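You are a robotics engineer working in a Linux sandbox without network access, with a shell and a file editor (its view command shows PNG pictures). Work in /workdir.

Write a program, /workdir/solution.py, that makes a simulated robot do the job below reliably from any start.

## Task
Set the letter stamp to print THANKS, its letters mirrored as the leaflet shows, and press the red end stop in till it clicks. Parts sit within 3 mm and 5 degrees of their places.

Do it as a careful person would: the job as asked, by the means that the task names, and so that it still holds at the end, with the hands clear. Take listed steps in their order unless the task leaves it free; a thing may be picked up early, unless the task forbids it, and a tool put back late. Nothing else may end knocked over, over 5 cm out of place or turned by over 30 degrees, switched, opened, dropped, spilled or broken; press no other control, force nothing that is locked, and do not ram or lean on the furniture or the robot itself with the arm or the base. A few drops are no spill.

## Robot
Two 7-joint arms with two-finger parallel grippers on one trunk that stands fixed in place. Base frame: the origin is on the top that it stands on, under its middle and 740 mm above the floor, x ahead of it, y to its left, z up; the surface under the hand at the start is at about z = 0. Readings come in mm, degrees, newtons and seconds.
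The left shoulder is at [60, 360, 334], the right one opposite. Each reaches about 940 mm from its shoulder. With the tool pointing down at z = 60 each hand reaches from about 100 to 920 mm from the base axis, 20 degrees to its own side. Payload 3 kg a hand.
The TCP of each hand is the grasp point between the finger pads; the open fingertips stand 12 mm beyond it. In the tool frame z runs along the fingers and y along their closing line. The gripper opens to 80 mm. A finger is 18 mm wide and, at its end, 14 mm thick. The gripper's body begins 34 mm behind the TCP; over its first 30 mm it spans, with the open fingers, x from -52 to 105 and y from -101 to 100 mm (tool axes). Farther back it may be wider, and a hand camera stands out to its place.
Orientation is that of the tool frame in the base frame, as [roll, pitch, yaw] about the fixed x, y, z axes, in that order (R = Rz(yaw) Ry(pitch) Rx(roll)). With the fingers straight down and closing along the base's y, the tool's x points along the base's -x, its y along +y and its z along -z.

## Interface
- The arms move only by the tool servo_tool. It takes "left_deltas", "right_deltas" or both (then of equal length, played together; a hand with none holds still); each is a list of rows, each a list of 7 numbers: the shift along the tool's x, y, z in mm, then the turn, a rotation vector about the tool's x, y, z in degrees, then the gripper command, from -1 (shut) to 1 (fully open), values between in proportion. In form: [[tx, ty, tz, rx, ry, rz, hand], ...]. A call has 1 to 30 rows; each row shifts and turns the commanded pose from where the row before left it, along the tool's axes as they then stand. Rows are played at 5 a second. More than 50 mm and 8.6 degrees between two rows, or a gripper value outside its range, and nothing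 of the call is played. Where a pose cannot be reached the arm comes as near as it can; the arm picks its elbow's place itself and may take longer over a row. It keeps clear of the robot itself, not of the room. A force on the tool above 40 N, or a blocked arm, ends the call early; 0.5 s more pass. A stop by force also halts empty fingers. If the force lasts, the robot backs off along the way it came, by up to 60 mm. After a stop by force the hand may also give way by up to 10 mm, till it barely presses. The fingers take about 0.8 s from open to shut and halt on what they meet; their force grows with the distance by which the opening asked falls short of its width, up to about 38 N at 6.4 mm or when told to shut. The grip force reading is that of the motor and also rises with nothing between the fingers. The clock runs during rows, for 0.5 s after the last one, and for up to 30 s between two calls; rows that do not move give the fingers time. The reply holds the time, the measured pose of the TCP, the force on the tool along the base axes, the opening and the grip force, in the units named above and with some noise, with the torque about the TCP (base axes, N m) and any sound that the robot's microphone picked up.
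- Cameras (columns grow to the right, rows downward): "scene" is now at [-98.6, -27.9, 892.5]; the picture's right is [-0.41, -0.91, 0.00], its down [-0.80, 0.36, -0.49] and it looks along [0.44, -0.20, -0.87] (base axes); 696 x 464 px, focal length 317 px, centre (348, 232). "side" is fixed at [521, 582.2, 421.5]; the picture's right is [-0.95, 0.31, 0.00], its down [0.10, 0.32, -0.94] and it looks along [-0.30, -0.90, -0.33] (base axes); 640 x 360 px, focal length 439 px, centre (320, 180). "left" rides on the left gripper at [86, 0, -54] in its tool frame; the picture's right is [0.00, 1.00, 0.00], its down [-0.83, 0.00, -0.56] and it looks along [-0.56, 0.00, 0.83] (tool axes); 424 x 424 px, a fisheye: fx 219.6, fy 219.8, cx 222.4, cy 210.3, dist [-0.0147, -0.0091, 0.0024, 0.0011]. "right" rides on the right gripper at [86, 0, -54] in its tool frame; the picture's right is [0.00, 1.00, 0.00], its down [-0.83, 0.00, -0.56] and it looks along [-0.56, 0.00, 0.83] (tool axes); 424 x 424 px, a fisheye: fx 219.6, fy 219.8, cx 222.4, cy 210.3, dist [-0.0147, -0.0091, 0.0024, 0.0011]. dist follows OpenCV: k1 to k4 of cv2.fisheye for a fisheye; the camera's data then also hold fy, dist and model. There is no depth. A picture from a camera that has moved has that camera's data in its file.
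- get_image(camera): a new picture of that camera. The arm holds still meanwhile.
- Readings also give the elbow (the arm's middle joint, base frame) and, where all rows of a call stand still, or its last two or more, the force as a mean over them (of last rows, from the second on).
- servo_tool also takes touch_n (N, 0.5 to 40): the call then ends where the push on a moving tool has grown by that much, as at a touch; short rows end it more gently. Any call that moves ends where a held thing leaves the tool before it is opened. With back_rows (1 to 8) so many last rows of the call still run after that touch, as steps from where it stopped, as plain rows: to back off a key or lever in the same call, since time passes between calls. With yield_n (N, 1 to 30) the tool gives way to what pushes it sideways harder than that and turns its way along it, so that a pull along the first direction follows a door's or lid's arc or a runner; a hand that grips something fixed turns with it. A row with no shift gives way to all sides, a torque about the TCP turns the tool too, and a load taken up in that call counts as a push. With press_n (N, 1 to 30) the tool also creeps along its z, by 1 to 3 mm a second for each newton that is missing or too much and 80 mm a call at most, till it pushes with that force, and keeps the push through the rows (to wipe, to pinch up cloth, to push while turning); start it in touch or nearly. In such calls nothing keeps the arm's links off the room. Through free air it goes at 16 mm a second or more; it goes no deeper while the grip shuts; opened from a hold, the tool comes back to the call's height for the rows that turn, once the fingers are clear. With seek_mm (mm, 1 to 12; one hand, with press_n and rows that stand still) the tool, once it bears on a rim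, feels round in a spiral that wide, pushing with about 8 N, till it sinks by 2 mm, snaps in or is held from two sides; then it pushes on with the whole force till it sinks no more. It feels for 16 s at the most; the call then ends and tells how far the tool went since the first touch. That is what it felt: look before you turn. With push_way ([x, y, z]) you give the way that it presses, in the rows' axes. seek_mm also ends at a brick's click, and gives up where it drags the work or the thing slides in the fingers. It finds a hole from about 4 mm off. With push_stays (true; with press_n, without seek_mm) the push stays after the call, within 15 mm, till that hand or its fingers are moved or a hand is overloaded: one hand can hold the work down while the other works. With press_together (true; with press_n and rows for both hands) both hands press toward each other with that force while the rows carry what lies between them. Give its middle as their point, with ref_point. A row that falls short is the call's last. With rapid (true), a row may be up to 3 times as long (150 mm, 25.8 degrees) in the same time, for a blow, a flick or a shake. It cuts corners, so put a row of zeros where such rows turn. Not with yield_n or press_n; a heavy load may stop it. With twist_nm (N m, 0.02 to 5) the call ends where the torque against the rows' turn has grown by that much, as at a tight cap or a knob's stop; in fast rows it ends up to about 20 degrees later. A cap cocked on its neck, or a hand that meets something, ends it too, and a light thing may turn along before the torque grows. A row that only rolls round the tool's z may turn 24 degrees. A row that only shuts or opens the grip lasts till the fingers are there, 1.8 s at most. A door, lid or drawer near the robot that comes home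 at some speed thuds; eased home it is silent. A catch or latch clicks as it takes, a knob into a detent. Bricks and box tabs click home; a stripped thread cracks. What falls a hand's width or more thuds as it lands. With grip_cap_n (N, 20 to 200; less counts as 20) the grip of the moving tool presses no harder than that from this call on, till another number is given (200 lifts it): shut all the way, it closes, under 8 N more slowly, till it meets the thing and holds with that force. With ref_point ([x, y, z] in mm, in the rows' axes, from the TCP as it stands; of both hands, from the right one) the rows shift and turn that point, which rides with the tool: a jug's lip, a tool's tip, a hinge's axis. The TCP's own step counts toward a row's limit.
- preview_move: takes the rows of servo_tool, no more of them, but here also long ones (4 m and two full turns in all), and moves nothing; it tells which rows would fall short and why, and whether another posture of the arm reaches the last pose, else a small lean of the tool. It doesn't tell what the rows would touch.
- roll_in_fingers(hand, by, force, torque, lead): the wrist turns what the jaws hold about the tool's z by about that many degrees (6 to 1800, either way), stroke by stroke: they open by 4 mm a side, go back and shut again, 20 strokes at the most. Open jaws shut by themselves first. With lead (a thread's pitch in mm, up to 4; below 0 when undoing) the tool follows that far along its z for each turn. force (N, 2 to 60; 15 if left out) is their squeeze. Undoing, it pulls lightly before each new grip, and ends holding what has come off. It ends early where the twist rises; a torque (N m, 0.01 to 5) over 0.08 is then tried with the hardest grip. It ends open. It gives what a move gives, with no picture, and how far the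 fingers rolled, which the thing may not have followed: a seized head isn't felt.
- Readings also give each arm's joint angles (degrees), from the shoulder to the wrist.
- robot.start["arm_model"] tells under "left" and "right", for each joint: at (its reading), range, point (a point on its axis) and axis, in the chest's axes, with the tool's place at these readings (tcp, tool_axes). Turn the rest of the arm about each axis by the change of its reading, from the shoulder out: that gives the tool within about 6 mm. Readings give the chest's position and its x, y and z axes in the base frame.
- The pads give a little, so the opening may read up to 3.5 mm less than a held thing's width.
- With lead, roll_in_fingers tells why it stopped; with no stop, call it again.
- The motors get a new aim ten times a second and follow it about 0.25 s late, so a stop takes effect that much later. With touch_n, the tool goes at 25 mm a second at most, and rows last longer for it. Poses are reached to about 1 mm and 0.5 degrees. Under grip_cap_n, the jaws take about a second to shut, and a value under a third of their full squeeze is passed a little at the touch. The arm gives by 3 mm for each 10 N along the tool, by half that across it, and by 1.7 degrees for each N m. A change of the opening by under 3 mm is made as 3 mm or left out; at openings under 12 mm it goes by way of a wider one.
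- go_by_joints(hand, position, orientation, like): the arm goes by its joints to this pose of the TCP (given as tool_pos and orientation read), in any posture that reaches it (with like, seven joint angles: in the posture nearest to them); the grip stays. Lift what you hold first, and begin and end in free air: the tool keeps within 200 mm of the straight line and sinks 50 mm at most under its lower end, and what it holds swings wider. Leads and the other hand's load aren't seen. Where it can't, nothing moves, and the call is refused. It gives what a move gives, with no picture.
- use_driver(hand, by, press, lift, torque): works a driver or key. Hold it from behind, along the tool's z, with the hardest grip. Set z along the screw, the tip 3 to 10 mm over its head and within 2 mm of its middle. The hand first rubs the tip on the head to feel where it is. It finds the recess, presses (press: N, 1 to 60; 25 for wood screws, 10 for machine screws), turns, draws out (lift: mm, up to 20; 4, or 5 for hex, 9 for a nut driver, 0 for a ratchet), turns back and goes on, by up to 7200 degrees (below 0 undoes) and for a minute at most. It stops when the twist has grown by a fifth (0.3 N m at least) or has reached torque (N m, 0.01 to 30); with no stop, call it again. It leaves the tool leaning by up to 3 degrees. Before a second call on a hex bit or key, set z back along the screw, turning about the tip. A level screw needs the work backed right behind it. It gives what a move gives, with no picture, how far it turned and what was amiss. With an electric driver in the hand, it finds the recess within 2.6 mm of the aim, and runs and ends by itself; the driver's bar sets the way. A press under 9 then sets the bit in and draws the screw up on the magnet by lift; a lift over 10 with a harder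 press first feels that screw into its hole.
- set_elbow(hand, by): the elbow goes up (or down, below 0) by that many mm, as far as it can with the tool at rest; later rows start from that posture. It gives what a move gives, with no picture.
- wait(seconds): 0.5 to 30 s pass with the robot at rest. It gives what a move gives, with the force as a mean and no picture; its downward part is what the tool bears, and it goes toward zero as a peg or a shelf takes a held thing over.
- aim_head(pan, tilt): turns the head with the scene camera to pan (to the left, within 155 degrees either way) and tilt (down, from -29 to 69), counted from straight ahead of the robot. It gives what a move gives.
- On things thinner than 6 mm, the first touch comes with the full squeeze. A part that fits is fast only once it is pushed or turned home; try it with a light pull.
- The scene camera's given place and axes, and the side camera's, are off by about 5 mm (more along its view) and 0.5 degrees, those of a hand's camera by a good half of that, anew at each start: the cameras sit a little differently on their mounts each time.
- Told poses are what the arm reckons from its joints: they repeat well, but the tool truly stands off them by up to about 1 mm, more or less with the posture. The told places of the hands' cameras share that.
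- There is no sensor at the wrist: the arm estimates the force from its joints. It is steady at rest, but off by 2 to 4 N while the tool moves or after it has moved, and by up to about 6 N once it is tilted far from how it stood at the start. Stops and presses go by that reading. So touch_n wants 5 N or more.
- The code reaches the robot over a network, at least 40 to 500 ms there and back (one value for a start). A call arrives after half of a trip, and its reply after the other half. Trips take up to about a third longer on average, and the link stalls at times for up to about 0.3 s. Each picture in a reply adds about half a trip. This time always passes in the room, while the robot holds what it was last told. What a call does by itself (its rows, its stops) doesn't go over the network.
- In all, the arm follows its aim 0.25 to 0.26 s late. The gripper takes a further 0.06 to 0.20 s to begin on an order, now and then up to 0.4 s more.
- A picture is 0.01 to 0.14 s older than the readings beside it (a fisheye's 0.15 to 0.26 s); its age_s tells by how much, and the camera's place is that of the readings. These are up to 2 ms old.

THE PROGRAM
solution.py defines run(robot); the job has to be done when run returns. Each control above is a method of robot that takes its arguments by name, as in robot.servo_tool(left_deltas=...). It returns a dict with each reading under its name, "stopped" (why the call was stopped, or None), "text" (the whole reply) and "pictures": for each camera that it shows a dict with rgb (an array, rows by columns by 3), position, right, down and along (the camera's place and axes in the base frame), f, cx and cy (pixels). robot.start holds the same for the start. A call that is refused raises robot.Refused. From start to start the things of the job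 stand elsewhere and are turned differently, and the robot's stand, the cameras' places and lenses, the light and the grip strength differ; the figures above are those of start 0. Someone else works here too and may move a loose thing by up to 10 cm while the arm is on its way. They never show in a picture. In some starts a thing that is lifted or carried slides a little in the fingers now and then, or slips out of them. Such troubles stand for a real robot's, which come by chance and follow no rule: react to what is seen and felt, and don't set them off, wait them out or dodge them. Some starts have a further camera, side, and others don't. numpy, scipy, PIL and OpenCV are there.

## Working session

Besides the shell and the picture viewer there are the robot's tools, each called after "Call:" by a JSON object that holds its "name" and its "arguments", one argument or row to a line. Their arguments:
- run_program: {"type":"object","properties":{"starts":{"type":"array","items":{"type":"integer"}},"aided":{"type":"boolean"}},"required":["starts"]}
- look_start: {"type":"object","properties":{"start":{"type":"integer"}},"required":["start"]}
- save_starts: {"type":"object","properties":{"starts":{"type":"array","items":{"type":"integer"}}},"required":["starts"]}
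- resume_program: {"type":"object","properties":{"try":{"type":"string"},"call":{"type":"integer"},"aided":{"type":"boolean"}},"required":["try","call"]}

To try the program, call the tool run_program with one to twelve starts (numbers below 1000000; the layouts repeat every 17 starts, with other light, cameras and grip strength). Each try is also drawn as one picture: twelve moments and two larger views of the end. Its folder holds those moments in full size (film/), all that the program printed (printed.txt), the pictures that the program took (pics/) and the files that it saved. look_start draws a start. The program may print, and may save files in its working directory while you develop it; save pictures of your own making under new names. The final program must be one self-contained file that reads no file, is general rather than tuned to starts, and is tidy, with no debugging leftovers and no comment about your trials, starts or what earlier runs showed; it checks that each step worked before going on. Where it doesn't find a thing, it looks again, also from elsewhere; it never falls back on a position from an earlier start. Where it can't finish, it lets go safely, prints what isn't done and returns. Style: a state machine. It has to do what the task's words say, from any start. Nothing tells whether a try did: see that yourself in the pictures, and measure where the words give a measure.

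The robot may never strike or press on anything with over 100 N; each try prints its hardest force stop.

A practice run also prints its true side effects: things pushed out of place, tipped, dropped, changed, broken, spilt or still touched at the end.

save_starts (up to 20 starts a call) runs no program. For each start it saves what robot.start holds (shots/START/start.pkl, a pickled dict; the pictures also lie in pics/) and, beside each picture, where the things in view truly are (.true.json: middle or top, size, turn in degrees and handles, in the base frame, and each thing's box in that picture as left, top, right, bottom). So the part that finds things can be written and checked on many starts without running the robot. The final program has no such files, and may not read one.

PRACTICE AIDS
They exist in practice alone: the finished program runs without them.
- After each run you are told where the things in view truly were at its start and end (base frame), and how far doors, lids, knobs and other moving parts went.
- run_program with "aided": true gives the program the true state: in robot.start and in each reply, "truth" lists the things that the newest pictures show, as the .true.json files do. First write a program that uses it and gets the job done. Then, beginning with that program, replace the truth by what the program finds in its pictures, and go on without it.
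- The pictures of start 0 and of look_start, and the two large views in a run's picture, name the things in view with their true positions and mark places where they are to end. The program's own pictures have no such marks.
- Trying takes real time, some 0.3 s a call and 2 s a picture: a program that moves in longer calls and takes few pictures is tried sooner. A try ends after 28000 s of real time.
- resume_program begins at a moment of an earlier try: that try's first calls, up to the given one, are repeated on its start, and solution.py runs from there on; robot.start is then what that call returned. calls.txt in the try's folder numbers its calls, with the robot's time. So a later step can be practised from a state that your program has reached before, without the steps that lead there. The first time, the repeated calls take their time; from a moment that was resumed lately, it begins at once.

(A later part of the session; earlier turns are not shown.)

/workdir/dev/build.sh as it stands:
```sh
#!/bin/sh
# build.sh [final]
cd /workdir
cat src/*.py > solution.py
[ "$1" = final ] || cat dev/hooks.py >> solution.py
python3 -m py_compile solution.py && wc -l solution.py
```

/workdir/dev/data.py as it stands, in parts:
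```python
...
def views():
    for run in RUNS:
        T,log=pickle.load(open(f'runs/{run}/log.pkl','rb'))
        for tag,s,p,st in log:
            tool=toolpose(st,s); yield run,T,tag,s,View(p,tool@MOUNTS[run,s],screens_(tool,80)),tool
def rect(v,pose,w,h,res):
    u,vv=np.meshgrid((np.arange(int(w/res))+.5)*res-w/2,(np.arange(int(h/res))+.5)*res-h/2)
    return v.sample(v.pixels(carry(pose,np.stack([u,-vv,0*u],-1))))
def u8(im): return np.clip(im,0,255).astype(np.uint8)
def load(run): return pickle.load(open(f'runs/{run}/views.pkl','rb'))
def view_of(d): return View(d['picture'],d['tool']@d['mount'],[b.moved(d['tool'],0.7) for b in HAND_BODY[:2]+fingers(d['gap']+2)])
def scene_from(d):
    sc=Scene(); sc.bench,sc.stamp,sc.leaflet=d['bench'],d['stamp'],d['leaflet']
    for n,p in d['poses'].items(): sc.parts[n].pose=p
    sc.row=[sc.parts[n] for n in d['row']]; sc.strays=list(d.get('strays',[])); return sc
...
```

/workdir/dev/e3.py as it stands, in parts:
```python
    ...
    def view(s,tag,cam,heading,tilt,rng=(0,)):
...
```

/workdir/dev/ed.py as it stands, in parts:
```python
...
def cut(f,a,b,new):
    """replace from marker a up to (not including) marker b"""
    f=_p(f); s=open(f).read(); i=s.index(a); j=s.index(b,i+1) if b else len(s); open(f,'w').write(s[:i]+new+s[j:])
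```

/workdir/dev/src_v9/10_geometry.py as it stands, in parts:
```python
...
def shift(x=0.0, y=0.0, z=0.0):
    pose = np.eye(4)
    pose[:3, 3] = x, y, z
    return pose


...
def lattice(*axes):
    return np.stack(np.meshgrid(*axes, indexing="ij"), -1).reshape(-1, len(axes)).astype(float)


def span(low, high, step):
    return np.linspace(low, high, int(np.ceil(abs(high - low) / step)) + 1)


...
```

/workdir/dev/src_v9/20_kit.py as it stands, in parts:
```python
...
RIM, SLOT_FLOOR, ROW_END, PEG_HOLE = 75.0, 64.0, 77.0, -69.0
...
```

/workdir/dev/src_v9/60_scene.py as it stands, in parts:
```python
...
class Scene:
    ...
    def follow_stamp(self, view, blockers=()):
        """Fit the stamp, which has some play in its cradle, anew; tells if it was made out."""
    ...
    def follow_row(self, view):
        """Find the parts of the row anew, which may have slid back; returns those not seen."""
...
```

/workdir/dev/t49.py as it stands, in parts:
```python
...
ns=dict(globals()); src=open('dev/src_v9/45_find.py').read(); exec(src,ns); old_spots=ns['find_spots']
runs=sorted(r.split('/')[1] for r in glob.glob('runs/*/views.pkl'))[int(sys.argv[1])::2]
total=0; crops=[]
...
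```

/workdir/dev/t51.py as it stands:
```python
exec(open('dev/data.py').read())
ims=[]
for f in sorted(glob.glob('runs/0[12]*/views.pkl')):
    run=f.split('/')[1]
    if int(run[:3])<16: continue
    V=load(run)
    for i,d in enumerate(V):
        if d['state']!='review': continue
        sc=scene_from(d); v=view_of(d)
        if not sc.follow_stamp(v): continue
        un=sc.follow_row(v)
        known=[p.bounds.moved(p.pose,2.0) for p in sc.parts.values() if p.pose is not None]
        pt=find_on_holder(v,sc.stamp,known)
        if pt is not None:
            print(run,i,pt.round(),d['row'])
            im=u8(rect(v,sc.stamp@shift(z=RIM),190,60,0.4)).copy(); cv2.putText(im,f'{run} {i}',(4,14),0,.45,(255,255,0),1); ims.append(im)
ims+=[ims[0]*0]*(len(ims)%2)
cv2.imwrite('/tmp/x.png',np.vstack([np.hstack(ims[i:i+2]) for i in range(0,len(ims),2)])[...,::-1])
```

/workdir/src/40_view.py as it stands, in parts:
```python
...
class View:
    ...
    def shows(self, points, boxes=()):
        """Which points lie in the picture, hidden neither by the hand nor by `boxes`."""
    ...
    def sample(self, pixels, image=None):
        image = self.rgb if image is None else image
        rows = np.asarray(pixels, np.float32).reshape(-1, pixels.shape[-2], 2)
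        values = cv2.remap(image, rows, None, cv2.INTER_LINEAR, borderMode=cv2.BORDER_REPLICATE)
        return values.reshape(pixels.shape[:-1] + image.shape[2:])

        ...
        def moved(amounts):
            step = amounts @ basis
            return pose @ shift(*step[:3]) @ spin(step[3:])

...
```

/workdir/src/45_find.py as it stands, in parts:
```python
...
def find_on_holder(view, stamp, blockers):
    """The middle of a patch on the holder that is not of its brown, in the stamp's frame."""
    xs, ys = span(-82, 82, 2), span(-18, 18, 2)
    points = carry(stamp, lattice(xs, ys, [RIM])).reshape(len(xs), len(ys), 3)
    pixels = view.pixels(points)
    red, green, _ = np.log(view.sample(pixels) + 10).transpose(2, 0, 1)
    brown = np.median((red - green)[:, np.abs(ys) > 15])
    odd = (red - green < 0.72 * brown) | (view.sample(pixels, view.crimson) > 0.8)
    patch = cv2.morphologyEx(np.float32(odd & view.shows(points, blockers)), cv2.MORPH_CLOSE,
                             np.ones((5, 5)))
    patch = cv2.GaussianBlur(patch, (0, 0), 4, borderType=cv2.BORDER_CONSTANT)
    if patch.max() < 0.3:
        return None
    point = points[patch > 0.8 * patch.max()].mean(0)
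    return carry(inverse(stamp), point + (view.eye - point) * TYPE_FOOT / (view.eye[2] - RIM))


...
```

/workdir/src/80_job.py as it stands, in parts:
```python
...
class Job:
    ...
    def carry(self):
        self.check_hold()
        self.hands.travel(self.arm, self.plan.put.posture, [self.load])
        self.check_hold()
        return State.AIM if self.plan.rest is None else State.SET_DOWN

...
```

View /tmp/x.png

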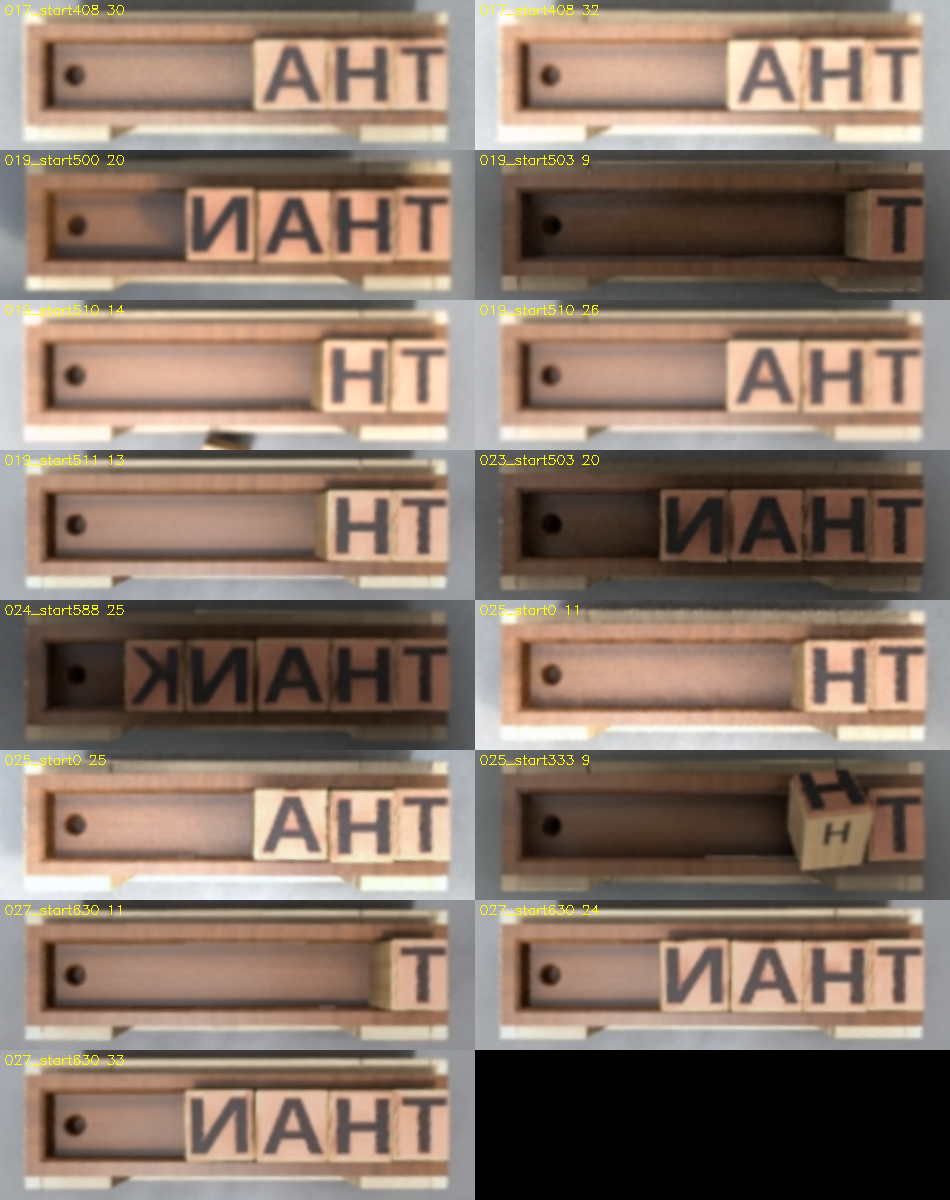

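```bash
cd /workdir; cat > dev/t52.py <<'E'
exec(open('dev/data.py').read())
def feats(view,stamp,blockers):
    xs, ys = span(-82, 82, 2), span(-18, 18, 2)
    points = carry(stamp, lattice(xs, ys, [RIM])).reshape(len(xs), len(ys), 3)
    pixels = view.pixels(points)
    red, green, blue = np.log(view.sample(pixels) + 10).transpose(2, 0, 1)
    rim=np.abs(ys) > 15
    brown = np.median((red - green)[:, rim]); g0=np.median(green[:,rim]); shows=view.shows(points, blockers)
    crim=view.sample(pixels, view.crimson) > 0.8
    out=[]
    for odd in ((red - green < 0.72 * brown), (red-green<0.72*brown)&(np.abs(green-g0)>0.25), (red-green<0.72*brown)&(green-blue>0.5*(red-green)), (red-green<0.8*brown)&(green-blue>0.8*(red-green))):
        patch = cv2.morphologyEx(np.float32((odd|crim) & shows), cv2.MORPH_CLOSE, np.ones((5, 5)))
        patch = cv2.GaussianBlur(patch, (0, 0), 4, borderType=cv2.BORDER_CONSTANT); out.append(patch.max())
    return np.array(out)
ims=[]
for f in sorted(glob.glob('runs/*/views.pkl')):
    run=f.split('/')[1]
    try: V=load(run)
    except Exception: continue
    for i,d in enumerate(V):
        if d['state']!='review': continue
        sc=scene_from(d); v=view_of(d)
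        if not sc.follow_stamp(v): continue
        un=sc.follow_row(v)
        known=[p.bounds.moved(p.pose,2.0) for p in sc.parts.values() if p.pose is not None]
        a=feats(v,sc.stamp,known)
        if a.max()>0.25:
            print(run,i,a,''.join(n[0] for n in d['row']))
            if int(run[:3])<16:
                im=u8(rect(v,sc.stamp@shift(z=RIM),190,60,0.6)).copy(); cv2.putText(im,f'{run} {i}',(4,14),0,.45,(255,255,0),1); ims.append(im)
ims+=[ims[0]*0]*(-len(ims)%3)
cv2.imwrite('/tmp/x.png',np.vstack([np.hstack(ims[i:i+3]) for i in range(0,len(ims),3)])[...,::-1])
E
python3 dev/t52.py
```

```text
011_start314 11 [0.47 0.11 0.47 0.05] T
011_start314 18 [0.38 0.1  0.38 0.  ] TH
011_start315 15 [0.47 0.19 0.47 0.06] THA
011_start316 8 [0.34 0.08 0.33 0.43] 
011_start316 9 [0.29 0.07 0.29 0.03] 
011_start316 12 [0.28 0.07 0.28 0.04] 
011_start316 43 [0.26 0.02 0.26 0.05] TH
017_start408 30 [0.52 0.2  0.52 0.13] THA
017_start408 32 [0.47 0.2  0.47 0.09] THA
017_start409 48 [0.27 0.27 0.21 0.  ] THANK
018_start409 30 [0.27 0.13 0.16 0.  ] THANK
019_start500 20 [0.46 0.21 0.05 0.  ] THAN
019_start503 9 [0.34 0.14 0.34 0.21] T
019_start503 29 [0.27 0.09 0.26 0.29] TH
019_start510 14 [0.47 0.2  0.41 0.  ] TH
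019_start510 26 [0.47 0.15 0.47 0.  ] THA
019_start511 13 [0.47 0.2  0.38 0.  ] T
023_start503 20 [0.33 0.14 0.33 0.06] THAN
024_start588 25 [0.62 0.39 0.62 0.03] THANK
025_start0 11 [0.59 0.54 0.42 0.45] T
025_start0 25 [0.54 0.07 0.19 0.01] THA
025_start333 9 [0.78 0.72 0.78 0.75] T
027_start630 11 [0.47 0.2  0.32 0.  ] T
027_start630 24 [0.44 0.2  0.41 0.  ] THAN
027_start630 33 [0.46 0.23 0.4  0.  ] THAN
```

View /tmp/x.png

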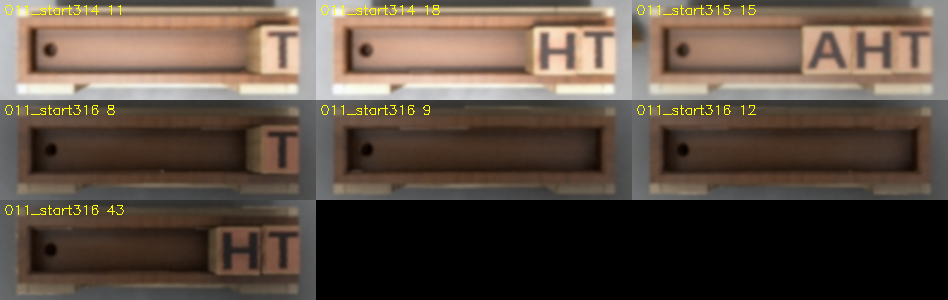

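```bash
cd /workdir; cat > dev/t53.py <<'E'
exec(open('dev/data.py').read())
xs, ys = span(-82, 82, 2), span(-18, 18, 2)
data=[]
TRUE={('011_start316',8),('025_start0',11),('025_start333',9)}
for f in sorted(glob.glob('runs/*/views.pkl')):
    run=f.split('/')[1]
    try: V=load(run)
    except Exception: continue
    for i,d in enumerate(V):
        if d['state']!='review': continue
        sc=scene_from(d); v=view_of(d)
        if not sc.follow_stamp(v): continue
        sc.follow_row(v)
        points = carry(sc.stamp, lattice(xs, ys, [RIM])).reshape(len(xs), len(ys), 3); px=v.pixels(points)
        L=np.log(v.sample(px)+10); crim=v.sample(px,v.crimson)>0.8
        kn=lambda skip:[p.bounds.moved(p.pose,2.0) for p in sc.parts.values() if p.pose is not None and p is not skip]
        data.append((run,i,(run,i) in TRUE,L,crim,v.shows(points,kn(None))))
        if sc.row and (run,i) not in TRUE: data.append((run,i,True,L,crim,v.shows(points,kn(sc.row[-1]))))
pickle.dump(data,open('/tmp/lost.pkl','wb')); print(len(data))
E
python3 dev/t53.py; cat > dev/t54.py <<'E'
import pickle,cv2,numpy as np
np.set_printoptions(precision=2,suppress=True,linewidth=200)
ys=np.linspace(-18,18,19); rim=np.abs(ys)>15
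data=pickle.load(open('/tmp/lost.pkl','rb'))
def run(name,rule):
    T,F=[],[]
    for r,i,true,L,crim,shows in data:
        red,green,blue=L.transpose(2,0,1); rg=red-green; gb=green-blue
        odd=rule(rg/np.median(rg[:,rim]),gb/np.maximum(rg,1e-3),green-np.median(green[:,rim]))|crim
        patch=cv2.morphologyEx(np.float32(odd&shows),cv2.MORPH_CLOSE,np.ones((5,5)))
        (T if true else F).append(cv2.GaussianBlur(patch,(0,0),4,borderType=cv2.BORDER_CONSTANT).max())
    print(f'{name:22s} true low',np.sort(T)[:7],'false high',np.sort(F)[::-1][:7],len(T),len(F))
run('now',lambda s,y,l:s<.72)
run('yellow',lambda s,y,l:(s<.8)&(y>.8))
for k in (.2,.3,.4):
    run(f'bright{k}',lambda s,y,l:l>k)
    run(f'yellow|bright{k}',lambda s,y,l:(s<.8)&(y>.8)|(l>k))
    run(f'grey&diff{k}',lambda s,y,l:(s<.72)&(np.abs(l)>k))
    run(f'y|b{k}|s<.45',lambda s,y,l:(s<.8)&(y>.8)|(l>k)|(s<.45))
for k in (.35,.45,.55): run(f'y|s<{k}',lambda s,y,l:(s<.8)&(y>.8)|(s<k))
E
python3 dev/t54.py
```

```text
120
now                    true low [0.09 0.3  0.34 0.34 0.35 0.36 0.37] false high [0.62 0.54 0.52 0.47 0.47 0.47 0.47] 59 61
yellow                 true low [0.   0.   0.   0.   0.   0.01 0.03] false high [0.29 0.21 0.13 0.13 0.09 0.09 0.09] 59 61
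bright0.2              true low [0.37 0.41 0.41 0.43 0.45 0.46 0.46] false high [0.67 0.53 0.31 0.24 0.24 0.22 0.21] 59 61
yellow|bright0.2       true low [0.49 0.5  0.55 0.56 0.58 0.58 0.59] false high [0.71 0.56 0.42 0.32 0.3  0.27 0.25] 59 61
grey&diff0.2           true low [0.07 0.1  0.14 0.16 0.19 0.21 0.3 ] false high [0.45 0.44 0.44 0.4  0.34 0.34 0.27] 59 61
y|b0.2|s<.45           true low [0.6  0.61 0.61 0.61 0.61 0.61 0.61] false high [0.71 0.59 0.42 0.34 0.32 0.3  0.27] 59 61
bright0.3              true low [0.   0.   0.   0.   0.   0.05 0.05] false high [0.36 0.3  0.24 0.22 0.21 0.2  0.16] 59 61
yellow|bright0.3       true low [0.2  0.29 0.37 0.38 0.4  0.4  0.42] false high [0.41 0.4  0.39 0.29 0.25 0.22 0.16] 59 61
grey&diff0.3           true low [0.02 0.02 0.08 0.08 0.08 0.1  0.13] false high [0.31 0.2  0.2  0.2  0.2  0.2  0.17] 59 61
y|b0.3|s<.45           true low [0.2  0.29 0.51 0.54 0.56 0.61 0.61] false high [0.52 0.42 0.4  0.29 0.25 0.22 0.16] 59 61
bright0.4              true low [0. 0. 0. 0. 0. 0. 0.] false high [0.35 0.24 0.24 0.09 0.09 0.09 0.09] 59 61
yellow|bright0.4       true low [0.2  0.22 0.24 0.24 0.27 0.28 0.29] false high [0.39 0.29 0.25 0.24 0.21 0.13 0.13] 59 61
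grey&diff0.4           true low [0.   0.   0.   0.   0.01 0.01 0.02] false high [0.31 0.2  0.2  0.17 0.13 0.13 0.13] 59 61
y|b0.4|s<.45           true low [0.2  0.29 0.36 0.4  0.41 0.43 0.43] false high [0.52 0.29 0.25 0.25 0.21 0.13 0.13] 59 61
y|s<0.35               true low [0.   0.   0.   0.   0.   0.03 0.09] false high [0.29 0.21 0.13 0.13 0.09 0.09 0.09] 59 61
y|s<0.45               true low [0.   0.   0.   0.01 0.02 0.03 0.09] false high [0.29 0.21 0.16 0.13 0.13 0.09 0.09] 59 61
y|s<0.55               true low [0.05 0.05 0.06 0.08 0.09 0.14 0.18] false high [0.32 0.29 0.25 0.21 0.21 0.18 0.13] 59 61
```

```bash
cd /workdir; cat > /tmp/e6.py <<'E'
exec(open('/workdir/dev/ed.py').read())
cut('45_find','''    red, green, _ = np.log(view.sample(pixels) + 10).transpose(2, 0, 1)''','''    point = points[patch > 0.8''','''    red, green, blue = np.log(view.sample(pixels) + 10).transpose(2, 0, 1)
    on_rim = np.abs(ys) > 15
    brown = (red - green) / np.median((red - green)[:, on_rim])
    wooden = (brown < 0.8) & (green - blue > 0.8 * (red - green))
    lighter = green > np.median(green[:, on_rim]) + 0.2
    odd = wooden | lighter | (brown < 0.45) | (view.sample(pixels, view.crimson) > 0.8)
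    patch = cv2.morphologyEx(np.float32(odd & view.shows(points, blockers)), cv2.MORPH_CLOSE,
                             np.ones((5, 5)))
    patch = cv2.GaussianBlur(patch, (0, 0), 4, borderType=cv2.BORDER_CONSTANT)
    if patch.max() < 0.43:
        return None
''')
E
python3 /tmp/e6.py; sed -n '/^def find_on_holder/,/^def find_hold(/p' src/45_find.py; sed -i 's/if int(run\[:3\])<16: continue/if int(run[:3])<10: continue/' dev/t51.py; python3 dev/t51.py
```

```text
def find_on_holder(view, stamp, blockers):
    """The middle of a patch on the holder that is not of its brown, in the stamp's frame."""
    xs, ys = span(-82, 82, 2), span(-18, 18, 2)
    points = carry(stamp, lattice(xs, ys, [RIM])).reshape(len(xs), len(ys), 3)
    pixels = view.pixels(points)
    red, green, blue = np.log(view.sample(pixels) + 10).transpose(2, 0, 1)
    on_rim = np.abs(ys) > 15
    brown = (red - green) / np.median((red - green)[:, on_rim])
    wooden = (brown < 0.8) & (green - blue > 0.8 * (red - green))
    lighter = green > np.median(green[:, on_rim]) + 0.2
    odd = wooden | lighter | (brown < 0.45) | (view.sample(pixels, view.crimson) > 0.8)
    patch = cv2.morphologyEx(np.float32(odd & view.shows(points, blockers)), cv2.MORPH_CLOSE,
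                             np.ones((5, 5)))
    patch = cv2.GaussianBlur(patch, (0, 0), 4, borderType=cv2.BORDER_CONSTANT)
    if patch.max() < 0.43:
        return None
    point = points[patch > 0.8 * patch.max()].mean(0)
    return carry(inverse(stamp), point + (view.eye - point) * TYPE_FOOT / (view.eye[2] - RIM))


def find_hold(view, part, tool, hold):
011_start316 8 [62.  2. 90.] []
023_start503 20 [-54.   9.  90.] ['T', 'H', 'A', 'N']
024_start588 25 [-58.  10.  90.] ['T', 'H', 'A', 'N', 'K']
025_start0 11 [41. -2. 90.] ['T']
025_start333 9 [39. -0. 90.] ['T']
```

View /tmp/x.png

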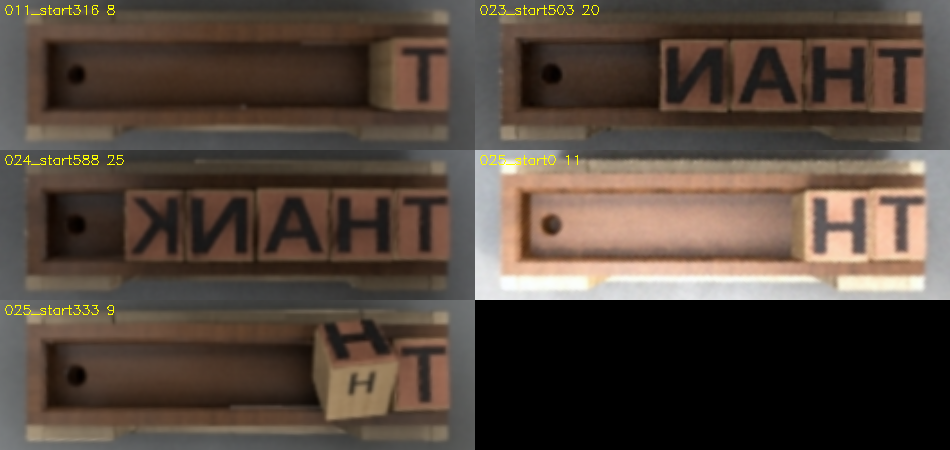

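```bash
cd /workdir; dev/build.sh final; awk 'length>100' solution.py; diff dev/final_v9.py solution.py; rm -rf dev/src_v10; cp -r src dev/src_v10; cp solution.py dev/final_v10.py; md5sum solution.py
```

```text
2080 solution.py
740c740,743
<     """Middles of the wooden or red patches on the table below the camera."""
---
>     """Middles of the wooden or red patches on the table below the camera.
> 
>     In bright light bare wood burns out to a pale yellow; it is then told by outshining the table.
>     """
745c748,751
<     tint = view.sample(view.pixels(points), view.warm)
---
>     pixels = view.pixels(points)
>     tint, light, hue = (view.sample(pixels, image) for image in (view.warm, view.light, view.hue))
>     shine = cv2.morphologyEx(light, cv2.MORPH_TOPHAT, np.ones((15, 15)))
>     tint[(light > 230) & (shine > 40) & (hue < -0.025)] = 1
903,905c909,914
<     red, green, _ = np.log(view.sample(pixels) + 10).transpose(2, 0, 1)
<     brown = np.median((red - green)[:, np.abs(ys) > 15])
<     odd = (red - green < 0.72 * brown) | (view.sample(pixels, view.crimson) > 0.8)
---
>     red, green, blue = np.log(view.sample(pixels) + 10).transpose(2, 0, 1)
>     on_rim = np.abs(ys) > 15
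>     brown = (red - green) / np.median((red - green)[:, on_rim])
>     wooden = (brown < 0.8) & (green - blue > 0.8 * (red - green))
>     lighter = green > np.median(green[:, on_rim]) + 0.2
>     odd = wooden | lighter | (brown < 0.45) | (view.sample(pixels, view.crimson) > 0.8)
909c918
<     if patch.max() < 0.3:
---
>     if patch.max() < 0.43:
1a28b4744ce14243d4ef970221c9cca9  solution.py
```

Call:
{"name": "run_program", "arguments": {
  "starts": [642,643,644,645,646,647,648,649,650,651,652,653]
}}

```text
start 642: the program ran to its end; ended at 411 s after 271 calls; force stops 0; side effects: none; picture: runs/028_start642/film.png
truly, at the start (base frame, mm): letter t block middle [440.0, -48.0, 15.0], turned 56.0 degrees; letter h block middle [184.0, -437.0, 15.0], turned 91.0 degrees; letter a block middle [351.0, -539.0, 15.0], turned -140.0 degrees; letter n block middle [246.0, -329.0, 15.0], turned -103.0 degrees; letter k block middle [160.0, -234.0, 15.0], turned -74.0 degrees; letter s block middle [222.0, -210.0, 15.0], turned -50.0 degrees; end stop middle [399.0, -217.0, 8.0], turned 2.0 degrees; stamp leaflet middle [596.0, -148.0, 133.0], turned -83.0 degrees; letter r block middle [265.0, -477.0, 15.0], turned -86.0 degrees; gold diamond middle [410.0, 113.0, 13.0], turned -96.0 degrees; stamp holder middle [325.0, -272.0, 41.0], turned -90.0 degrees; letter e block middle [335.0, -62.0, 15.0], turned -96.0 degrees; gold diamond middle [410.0, 198.0, 13.0], turned -111.0 degrees; beige diamond middle [335.0, 113.0, 8.0], turned -83.0 degrees
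truly, at the end (base frame, mm): letter t block middle [326.0, -339.0, 79.0], turned -90.0 degrees; letter h block middle [326.0, -317.0, 79.0], turned -90.0 degrees; letter a block middle [326.0, -292.0, 79.0], turned -90.0 degrees; letter n block middle [325.0, -267.0, 79.0], turned -90.0 degrees; letter k block middle [326.0, -243.0, 79.0], turned -90.0 degrees; letter s block middle [326.0, -223.0, 79.0], turned -90.0 degrees; end stop middle [325.0, -203.0, 71.0], turned 90.0 degrees
The letter T is in the slot.
The letter H is in the slot.
The letter A is in the slot.
The letter N is in the slot.
The letter K is in the slot.
The letter S is in the slot.
The end stop is in the slot.
Done: the stamp is set to THANKS and its end stop has clicked.

start 643: the program ran to its end; ended at 349 s after 219 calls; force stops 0; side effects: none; picture: runs/028_start643/film.png
truly, at the start (base frame, mm): letter t block middle [243.0, 30.0, 15.0], turned 69.0 degrees; letter h block middle [178.0, -204.0, 15.0], turned 41.0 degrees; letter a block middle [407.0, -269.0, 15.0], turned -8.0 degrees; letter n block middle [236.0, -83.0, 15.0], turned 157.0 degrees; letter k block middle [403.0, -136.0, 15.0], turned 72.0 degrees; letter s block middle [340.0, 88.0, 15.0], turned 126.0 degrees; end stop middle [305.0, -28.0, 8.0], turned 77.0 degrees; stamp leaflet middle [598.0, -167.0, 133.0], turned -83.0 degrees; letter e block middle [335.0, 38.0, 15.0], turned -96.0 degrees; stamp holder middle [325.0, -172.0, 41.0], turned -90.0 degrees; letter r block middle [265.0, -377.0, 15.0], turned -86.0 degrees; gold diamond middle [410.0, 213.0, 13.0], turned -96.0 degrees; beige diamond middle [335.0, 213.0, 8.0], turned -83.0 degrees; black diamond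 middle [260.0, 213.0, 17.0], turned -88.0 degrees; gold diamond middle [410.0, 298.0, 13.0], turned -111.0 degrees; gold diamond middle [335.0, 298.0, 13.0], turned -101.0 degrees
truly, at the end (base frame, mm): letter t block middle [326.0, -239.0, 79.0], turned -90.0 degrees; letter h block middle [326.0, -217.0, 79.0], turned 90.0 degrees; letter a block middle [326.0, -192.0, 79.0], turned -90.0 degrees; letter n block middle [326.0, -167.0, 79.0], turned 90.0 degrees; letter k block middle [326.0, -143.0, 79.0], turned -90.0 degrees; letter s block middle [326.0, -121.0, 79.0], turned -90.0 degrees; end stop middle [325.0, -103.0, 71.0], turned 90.0 degrees
The letter T is in the slot.
The letter H is in the slot.
The letter A is in the slot.
The letter N is in the slot.
The letter K is in the slot.
The letter S is in the slot.
The end stop is in the slot.
Done: the stamp is set to THANKS and its end stop has clicked.

start 644: the program ran to its end; ended at 1080 s after 245 calls; force stops 0; side effects: none; picture: runs/028_start644/film.png
truly, at the start (base frame, mm): letter t block middle [352.0, -329.0, 15.0], turned -103.0 degrees; letter h block middle [191.0, -322.0, 15.0], turned 170.0 degrees; letter a block middle [221.0, -124.0, 15.0], turned -63.0 degrees; letter n block middle [185.0, -58.0, 15.0], turned -172.0 degrees; letter k block middle [244.0, -300.0, 15.0], turned -164.0 degrees; letter s block middle [258.0, -211.0, 15.0], turned -176.0 degrees; end stop middle [294.0, -21.0, 8.0], turned 101.0 degrees; stamp leaflet middle [594.0, -51.0, 133.0], turned -92.0 degrees; letter r block middle [265.0, -377.0, 15.0], turned -86.0 degrees; stamp holder middle [325.0, -172.0, 41.0], turned -90.0 degrees; letter e block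 middle [335.0, 38.0, 15.0], turned -96.0 degrees
truly, at the end (base frame, mm): letter t block middle [326.0, -239.0, 79.0], turned -90.0 degrees; letter h block middle [326.0, -217.0, 79.0], turned -90.0 degrees; letter a block middle [326.0, -192.0, 79.0], turned -90.0 degrees; letter n block middle [326.0, -167.0, 79.0], turned -90.0 degrees; letter k block middle [325.0, -143.0, 79.0], turned -90.0 degrees; letter s block middle [326.0, -122.0, 79.0], turned -90.0 degrees; end stop middle [-25.0, -77.0, 17.0], turned 149.0 degrees
The letter T is in the slot.
The letter H is in the slot.
The letter A is in the slot.
The letter N is in the slot.
The letter K is in the slot.
The letter S is in the slot.
CARRY: the left arm was stopped: stopped (left hand): the held thing left the tool; the commanded pose is now the measured one
APPROACH: the left arm has no free way
APPROACH: the left arm has no free way
APPROACH: the left arm has no free way
APPROACH: the right arm has no free way
APPROACH: the right arm has no free way
APPROACH: the right arm has no free way
APPROACH: the right arm has no free way
APPROACH: the right arm has no free way
APPROACH: the right arm has no free way
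APPROACH: the right arm has no free way
APPROACH: the left arm has no free way
APPROACH: the left arm has no free way
APPROACH: the left arm has no free way
APPROACH: the left arm has no free way
APPROACH: the left arm has no free way
APPROACH: the left arm has no free way
APPROACH: the left arm has no free way
APPROACH: the left arm has no free way
APPROACH: the left arm has no free way
APPROACH: the left arm has no free way
APPROACH: the left arm has no free way
APPROACH: the right arm has no free way
APPROACH: the right arm has no free way
APPROACH: the right arm has no free way
APPROACH: the right arm has no free way
APPROACH: the right arm has no free way
APPROACH: the right arm has no free way
APPROACH: the left arm has no free way
APPROACH: the left arm has no free way
APPROACH: the left arm has no free way
Not done: the end stop is not in its place; the end stop has not clicked.

start 645: the program ran to its end; ended at 426 s after 256 calls; force stops 0; side effects: none; picture: runs/028_start645/film.png
truly, at the start (base frame, mm): letter t block middle [146.0, -217.0, 15.0], turned 107.0 degrees; letter h block middle [389.0, -178.0, 15.0], turned -129.0 degrees; letter a block middle [445.0, -121.0, 15.0], turned 102.0 degrees; letter n block middle [111.0, -16.0, 15.0], turned -156.0 degrees; letter k block middle [395.0, -226.0, 15.0], turned -73.0 degrees; letter s block middle [397.0, -79.0, 15.0], turned -165.0 degrees; end stop middle [235.0, 76.0, 8.0], turned -165.0 degrees; letter r block middle [265.0, -377.0, 15.0], turned -86.0 degrees; stamp leaflet middle [615.0, -173.0, 133.0], turned -91.0 degrees; stamp holder middle [325.0, -172.0, 41.0], turned -90.0 degrees; letter e block middle [335.0, 38.0, 15.0], turned -96.0 degrees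; gold diamond middle [410.0, 213.0, 13.0], turned -96.0 degrees
truly, at the end (base frame, mm): letter t block middle [325.0, -239.0, 79.0], turned -90.0 degrees; letter h block middle [325.0, -217.0, 79.0], turned -90.0 degrees; letter a block middle [325.0, -192.0, 79.0], turned -90.0 degrees; letter n block middle [324.0, -167.0, 79.0], turned -90.0 degrees; letter k block middle [324.0, -143.0, 79.0], turned -90.0 degrees; letter s block middle [325.0, -122.0, 79.0], turned -90.0 degrees; end stop middle [325.0, -103.0, 71.0], turned 90.0 degrees
The letter T is in the slot.
The letter H is in the slot.
The letter A is in the slot.
The letter N is in the slot.
The letter K is in the slot.
The letter S is in the slot.
The end stop is in the slot.
Done: the stamp is set to THANKS and its end stop has clicked.

start 646: the program ran to its end; ended at 399 s after 264 calls; force stops 0; side effects: none; picture: runs/028_start646/film.png
truly, at the start (base frame, mm): letter t block middle [189.0, -255.0, 15.0], turned -29.0 degrees; letter h block middle [254.0, -324.0, 15.0], turned -157.0 degrees; letter a block middle [427.0, -137.0, 15.0], turned -96.0 degrees; letter n block middle [414.0, -225.0, 15.0], turned 54.0 degrees; letter k block middle [340.0, -370.0, 15.0], turned 7.0 degrees; letter s block middle [410.0, -317.0, 15.0], turned 27.0 degrees; end stop middle [393.0, 58.0, 8.0], turned 105.0 degrees; stamp leaflet middle [605.0, -103.0, 133.0], turned -90.0 degrees; stamp holder middle [325.0, -172.0, 41.0], turned -90.0 degrees; letter e block middle [335.0, 38.0, 15.0], turned -96.0 degrees; letter r block middle [265.0, -377.0, 15.0], turned -86.0 degrees; gold diamond middle [410.0, 213.0, 13.0], turned -96.0 degrees
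truly, at the end (base frame, mm): letter t block middle [326.0, -239.0, 79.0], turned -90.0 degrees; letter h block middle [326.0, -217.0, 79.0], turned 90.0 degrees; letter a block middle [325.0, -192.0, 79.0], turned -90.0 degrees; letter n block middle [326.0, -167.0, 79.0], turned 90.0 degrees; letter k block middle [325.0, -142.0, 79.0], turned -90.0 degrees; letter s block middle [325.0, -122.0, 79.0], turned -90.0 degrees; end stop middle [325.0, -103.0, 71.0], turned 91.0 degrees
The letter T is in the slot.
GRIP: the left arm was stopped: stopped in row 6 (left hand): the held thing left the tool; the commanded pose is now the measured one
GRIP: the left arm was stopped: stopped in row 6 (left hand): the held thing left the tool; the commanded pose is now the measured one
The letter H is in the slot.
The letter A is in the slot.
The letter N is in the slot.
The letter K is in the slot.
The letter S is in the slot.
The end stop is in the slot.
Done: the stamp is set to THANKS and its end stop has clicked.

start 647: the program ran to its end; ended at 447 s after 252 calls; force stops 0; side effects: none; picture: runs/028_start647/film.png
truly, at the start (base frame, mm): letter t block middle [228.0, -47.0, 15.0], turned -57.0 degrees; letter h block middle [364.0, -178.0, 15.0], turned 53.0 degrees; letter a block middle [393.0, -290.0, 15.0], turned 151.0 degrees; letter n block middle [151.0, -219.0, 15.0], turned 151.0 degrees; letter k block middle [288.0, -384.0, 15.0], turned 23.0 degrees; letter s block middle [129.0, -26.0, 15.0], turned 39.0 degrees; end stop middle [128.0, -147.0, 8.0], turned -29.0 degrees; stamp leaflet middle [537.0, -108.0, 133.0], turned -91.0 degrees; stamp holder middle [275.0, -222.0, 41.0], turned -90.0 degrees;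 letter r block middle [215.0, -427.0, 15.0], turned -86.0 degrees; letter e block middle [285.0, -12.0, 15.0], turned -96.0 degrees; gold diamond middle [360.0, 163.0, 13.0], turned -96.0 degrees
truly, at the end (base frame, mm): letter t block middle [276.0, -289.0, 79.0], turned -90.0 degrees; letter h block middle [276.0, -267.0, 79.0], turned 90.0 degrees; letter a block middle [276.0, -242.0, 79.0], turned -90.0 degrees; letter n block middle [276.0, -216.0, 79.0], turned 90.0 degrees; letter k block middle [276.0, -193.0, 79.0], turned -90.0 degrees; letter s block middle [276.0, -172.0, 79.0], turned -90.0 degrees; end stop middle [276.0, -153.0, 71.0], turned 90.0 degrees
The letter T is in the slot.
GRIP: the fingers missed the letter H
The letter H is in the slot.
The letter A is in the slot.
The letter N is in the slot.
The letter K is in the slot.
The letter S is in the slot.
The end stop is in the slot.
Done: the stamp is set to THANKS and its end stop has clicked.

start 648: the program ran to its end; ended at 368 s after 227 calls; force stops 0; side effects: none; picture: runs/028_start648/film.png
truly, at the start (base frame, mm): letter t block middle [250.0, -265.0, 15.0], turned -130.0 degrees; letter h block middle [274.0, -320.0, 15.0], turned 81.0 degrees; letter a block middle [353.0, -392.0, 15.0], turned 2.0 degrees; letter n block middle [217.0, -35.0, 15.0], turned -173.0 degrees; letter k block middle [295.0, -500.0, 15.0], turned -81.0 degrees; letter s block middle [249.0, -143.0, 15.0], turned -22.0 degrees; end stop middle [282.0, -41.0, 8.0], turned 11.0 degrees; letter r block middle [265.0, -377.0, 15.0], turned -86.0 degrees; stamp leaflet middle [589.0, -263.0, 133.0], turned -100.0 degrees; stamp holder middle [325.0, -172.0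, 41.0], turned -90.0 degrees; letter e block middle [335.0, 38.0, 15.0], turned -96.0 degrees
truly, at the end (base frame, mm): letter t block middle [325.0, -239.0, 79.0], turned -90.0 degrees; letter h block middle [325.0, -217.0, 79.0], turned 90.0 degrees; letter a block middle [325.0, -192.0, 79.0], turned -90.0 degrees; letter n block middle [325.0, -167.0, 79.0], turned -90.0 degrees; letter k block middle [325.0, -143.0, 79.0], turned -90.0 degrees; letter s block middle [325.0, -122.0, 79.0], turned -91.0 degrees; end stop middle [325.0, -103.0, 71.0], turned 90.0 degrees
The letter T is in the slot.
The letter H is in the slot.
The letter A is in the slot.
The letter N is in the slot.
GRIP: the fingers missed the letter K
The letter K is in the slot.
The letter S is in the slot.
The end stop is in the slot.
Done: the stamp is set to THANKS and its end stop has clicked.

start 649: the program ran to its end; ended at 686 s after 410 calls; force stops 0; side effects: none; picture: runs/028_start649/film.png
truly, at the start (base frame, mm): letter t block middle [205.0, -116.0, 15.0], turned 6.0 degrees; letter h block middle [221.0, -392.0, 15.0], turned 176.0 degrees; letter a block middle [433.0, -240.0, 15.0], turned -32.0 degrees; letter n block middle [278.0, 72.0, 15.0], turned -161.0 degrees; letter k block middle [315.0, -375.0, 15.0], turned 116.0 degrees; letter s block middle [145.0, -244.0, 15.0], turned -48.0 degrees; end stop middle [429.0, -136.0, 8.0], turned 127.0 degrees; stamp leaflet middle [600.0, -240.0, 133.0], turned -92.0 degrees; letter r block middle [265.0, -377.0, 15.0], turned -86.0 degrees; stamp holder middle [325.0, -172.0, 41.0], turned -90.0 degrees; letter e block middle [335.0, 38.0, 15.0], turned -96.0 degrees
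truly, at the end (base frame, mm): letter t block middle [326.0, -240.0, 79.0], turned -90.0 degrees; letter h block middle [326.0, -217.0, 79.0], turned -90.0 degrees; letter a block middle [326.0, -192.0, 79.0], turned -90.0 degrees; letter n block middle [326.0, -166.0, 79.0], turned 90.0 degrees; letter k block middle [547.0, -501.0, 11.0], turned 113.0 degrees; letter s block middle [145.0, -244.0, 15.0], turned -48.0 degrees; end stop middle [429.0, -136.0, 8.0], turned 127.0 degrees
CARRY: the left arm was stopped: stopped (left hand): the held thing left the tool; the commanded pose is now the measured one
The letter T is in the slot.
The letter H is in the slot.
The letter A is in the slot.
CARRY: the left arm was stopped: stopped (left hand): the held thing left the tool; the commanded pose is now the measured one
The letter N is in the slot.
CARRY: the left arm was stopped: stopped (left hand): the held thing left the tool; the commanded pose is now the measured one
SEARCH: the letter K was not found
SEARCH: the letter K was not found
SEARCH: the letter K was not found
Not done: the letter K is not in its place; the letter S is not in its place; the end stop is not in its place; the end stop has not clicked.

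start 650: the program ran to its end; ended at 655 s after 418 calls; force stops 0; side effects: none; picture: runs/028_start650/film.png
truly, at the start (base frame, mm): letter t block middle [100.0, -160.0, 15.0], turned 4.0 degrees; letter h block middle [427.0, -250.0, 15.0], turned 84.0 degrees; letter a block middle [424.0, -175.0, 15.0], turned 135.0 degrees; letter n block middle [331.0, 0.0, 15.0], turned -7.0 degrees; letter k block middle [159.0, -221.0, 15.0], turned -93.0 degrees; letter s block middle [305.0, -112.0, 15.0], turned 167.0 degrees; end stop middle [422.0, -301.0, 8.0], turned 148.0 degrees; stamp leaflet middle [603.0, -246.0, 133.0], turned -86.0 degrees; stamp holder middle [325.0, -272.0, 41.0], turned -90.0 degrees; letter r block middle [265.0, -477.0, 15.0], turned -86.0 degrees; letter e block middle [335.0, -62.0, 15.0], turned -96.0 degrees; gold diamond middle [410.0, 113.0, 13.0], turned -96.0 degrees
truly, at the end (base frame, mm): letter t block middle [325.0, -339.0, 79.0], turned -90.0 degrees; letter h block middle [326.0, -317.0, 79.0], turned 90.0 degrees; letter a block middle [325.0, -292.0, 79.0], turned -90.0 degrees; letter n block middle [325.0, -266.0, 79.0], turned -90.0 degrees; letter k block middle [325.0, -243.0, 79.0], turned -90.0 degrees; letter s block middle [325.0, -222.0, 79.0], turned -90.0 degrees; end stop middle [325.0, -203.0, 71.0], turned 90.0 degrees
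The letter T is in the slot.
GRIP: the fingers missed the letter H
CARRY: the left arm was stopped: stopped (left hand): the held thing left the tool; the commanded pose is now the measured one
SET_DOWN: the right arm was stopped: stopped in row 4 (right hand): the held thing left the tool; the commanded pose is now the measured one
GRIP: the left arm was stopped: stopped in row 9 (left hand): the held thing left the tool; the commanded pose is now the measured one
SET_DOWN: the left arm was stopped: stopped in row 6 (left hand): the held thing left the tool; the commanded pose is now the measured one
The letter H is in the slot.
CARRY: the left arm was stopped: stopped (left hand): the held thing left the tool; the commanded pose is now the measured one
CARRY: the left arm was stopped: stopped (left hand): the held thing left the tool; the commanded pose is now the measured one
The letter A is in the slot.
The letter N is in the slot.
The letter K is in the slot.
The letter S is in the slot.
The end stop is in the slot.
Done: the stamp is set to THANKS and its end stop has clicked.

start 651: the program ran to its end; ended at 397 s after 242 calls; force stops 0; side effects: none; picture: runs/028_start651/film.png
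truly, at the start (base frame, mm): letter t block middle [438.0, -58.0, 15.0], turned -44.0 degrees; letter h block middle [188.0, -234.0, 15.0], turned -22.0 degrees; letter a block middle [271.0, -309.0, 15.0], turned 111.0 degrees; letter n block middle [132.0, -139.0, 15.0], turned -89.0 degrees; letter k block middle [126.0, -46.0, 15.0], turned -169.0 degrees; letter s block middle [339.0, 78.0, 15.0], turned -123.0 degrees; end stop middle [235.0, -116.0, 8.0], turned 56.0 degrees; stamp leaflet middle [594.0, -66.0, 133.0], turned -86.0 degrees; letter r block middle [265.0, -377.0, 15.0], turned -86.0 degrees; stamp holder middle [325.0, -172.0, 41.0], turned -90.0 degrees; letter e block middle [335.0, 38.0, 15.0], turned -96.0 degrees; gold diamond middle [410.0, 213.0, 13.0], turned -96.0 degrees
truly, at the end (base frame, mm): letter t block middle [325.0, -240.0, 79.0], turned -90.0 degrees; letter h block middle [326.0, -218.0, 79.0], turned -90.0 degrees; letter a block middle [326.0, -192.0, 79.0], turned -90.0 degrees; letter n block middle [325.0, -167.0, 79.0], turned -90.0 degrees; letter k block middle [325.0, -143.0, 79.0], turned -90.0 degrees; letter s block middle [325.0, -122.0, 79.0], turned -90.0 degrees; end stop middle [326.0, -103.0, 71.0], turned 90.0 degrees
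The letter T is in the slot.
The letter H is in the slot.
The letter A is in the slot.
GRIP: the fingers missed the letter N
The letter N is in the slot.
The letter K is in the slot.
The letter S is in the slot.
The end stop is in the slot.
Done: the stamp is set to THANKS and its end stop has clicked.

start 652: the program ran to its end; ended at 410 s after 249 calls; force stops 0; side effects: none; picture: runs/028_start652/film.png
truly, at the start (base frame, mm): letter t block middle [460.0, 114.0, 15.0], turned -114.0 degrees; letter h block middle [382.0, -321.0, 15.0], turned 78.0 degrees; letter a block middle [309.0, -324.0, 15.0], turned 15.0 degrees; letter n block middle [436.0, -109.0, 15.0], turned -99.0 degrees; letter k block middle [410.0, -378.0, 15.0], turned -176.0 degrees; letter s block middle [431.0, -256.0, 15.0], turned -108.0 degrees; end stop middle [120.0, 13.0, 8.0], turned 170.0 degrees; stamp leaflet middle [596.0, -173.0, 133.0], turned -89.0 degrees; letter r block middle [265.0, -377.0, 15.0], turned -86.0 degrees; stamp holder middle [325.0, -172.0, 41.0], turned -90.0 degrees; letter e block middle [335.0, 38.0, 15.0], turned -96.0 degrees; gold diamond middle [410.0, 213.0, 13.0], turned -96.0 degrees
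truly, at the end (base frame, mm): letter t block middle [325.0, -239.0, 79.0], turned -90.0 degrees; letter h block middle [325.0, -217.0, 79.0], turned 90.0 degrees; letter a block middle [325.0, -192.0, 79.0], turned -90.0 degrees; letter n block middle [325.0, -167.0, 79.0], turned -90.0 degrees; letter k block middle [325.0, -143.0, 79.0], turned -90.0 degrees; letter s block middle [324.0, -123.0, 79.0], turned -90.0 degrees; end stop middle [325.0, -103.0, 71.0], turned 90.0 degrees
The letter T is in the slot.
GRIP: the fingers missed the letter H
The letter H is in the slot.
The letter A is in the slot.
The letter N is in the slot.
The letter K is in the slot.
The letter S is in the slot.
The end stop is in the slot.
Done: the stamp is set to THANKS and its end stop has clicked.

start 653: the program ran to its end; ended at 331 s after 196 calls; force stops 0; side effects: none; picture: runs/028_start653/film.png
truly, at the start (base frame, mm): letter t block middle [186.0, -82.0, 15.0], turned 36.0 degrees; letter h block middle [308.0, -437.0, 15.0], turned -123.0 degrees; letter a block middle [383.0, -345.0, 15.0], turned -137.0 degrees; letter n block middle [168.0, -198.0, 15.0], turned 37.0 degrees; letter k block middle [432.0, -164.0, 15.0], turned 0.0 degrees; letter s block middle [216.0, 61.0, 15.0], turned 124.0 degrees; end stop middle [230.0, -219.0, 8.0], turned 68.0 degrees; stamp leaflet middle [579.0, -228.0, 133.0], turned -92.0 degrees; letter r block middle [265.0, -377.0, 15.0], turned -86.0 degrees; stamp holder middle [325.0, -172.0, 41.0], turned -90.0 degrees; letter e block middle [335.0, 38.0, 15.0], turned -96.0 degrees
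truly, at the end (base frame, mm): letter t block middle [324.0, -239.0, 79.0], turned -90.0 degrees; letter h block middle [325.0, -217.0, 79.0], turned -90.0 degrees; letter a block middle [324.0, -192.0, 79.0], turned -90.0 degrees; letter n block middle [324.0, -167.0, 79.0], turned 90.0 degrees; letter k block middle [324.0, -143.0, 79.0], turned -90.0 degrees; letter s block middle [324.0, -123.0, 79.0], turned -90.0 degrees; end stop middle [325.0, -103.0, 71.0], turned 90.0 degrees
The letter T is in the slot.
The letter H is in the slot.
The letter A is in the slot.
The letter N is in the slot.
The letter K is in the slot.
The letter S is in the slot.
The end stop is in the slot.
Done: the stamp is set to THANKS and its end stop has clicked.
```

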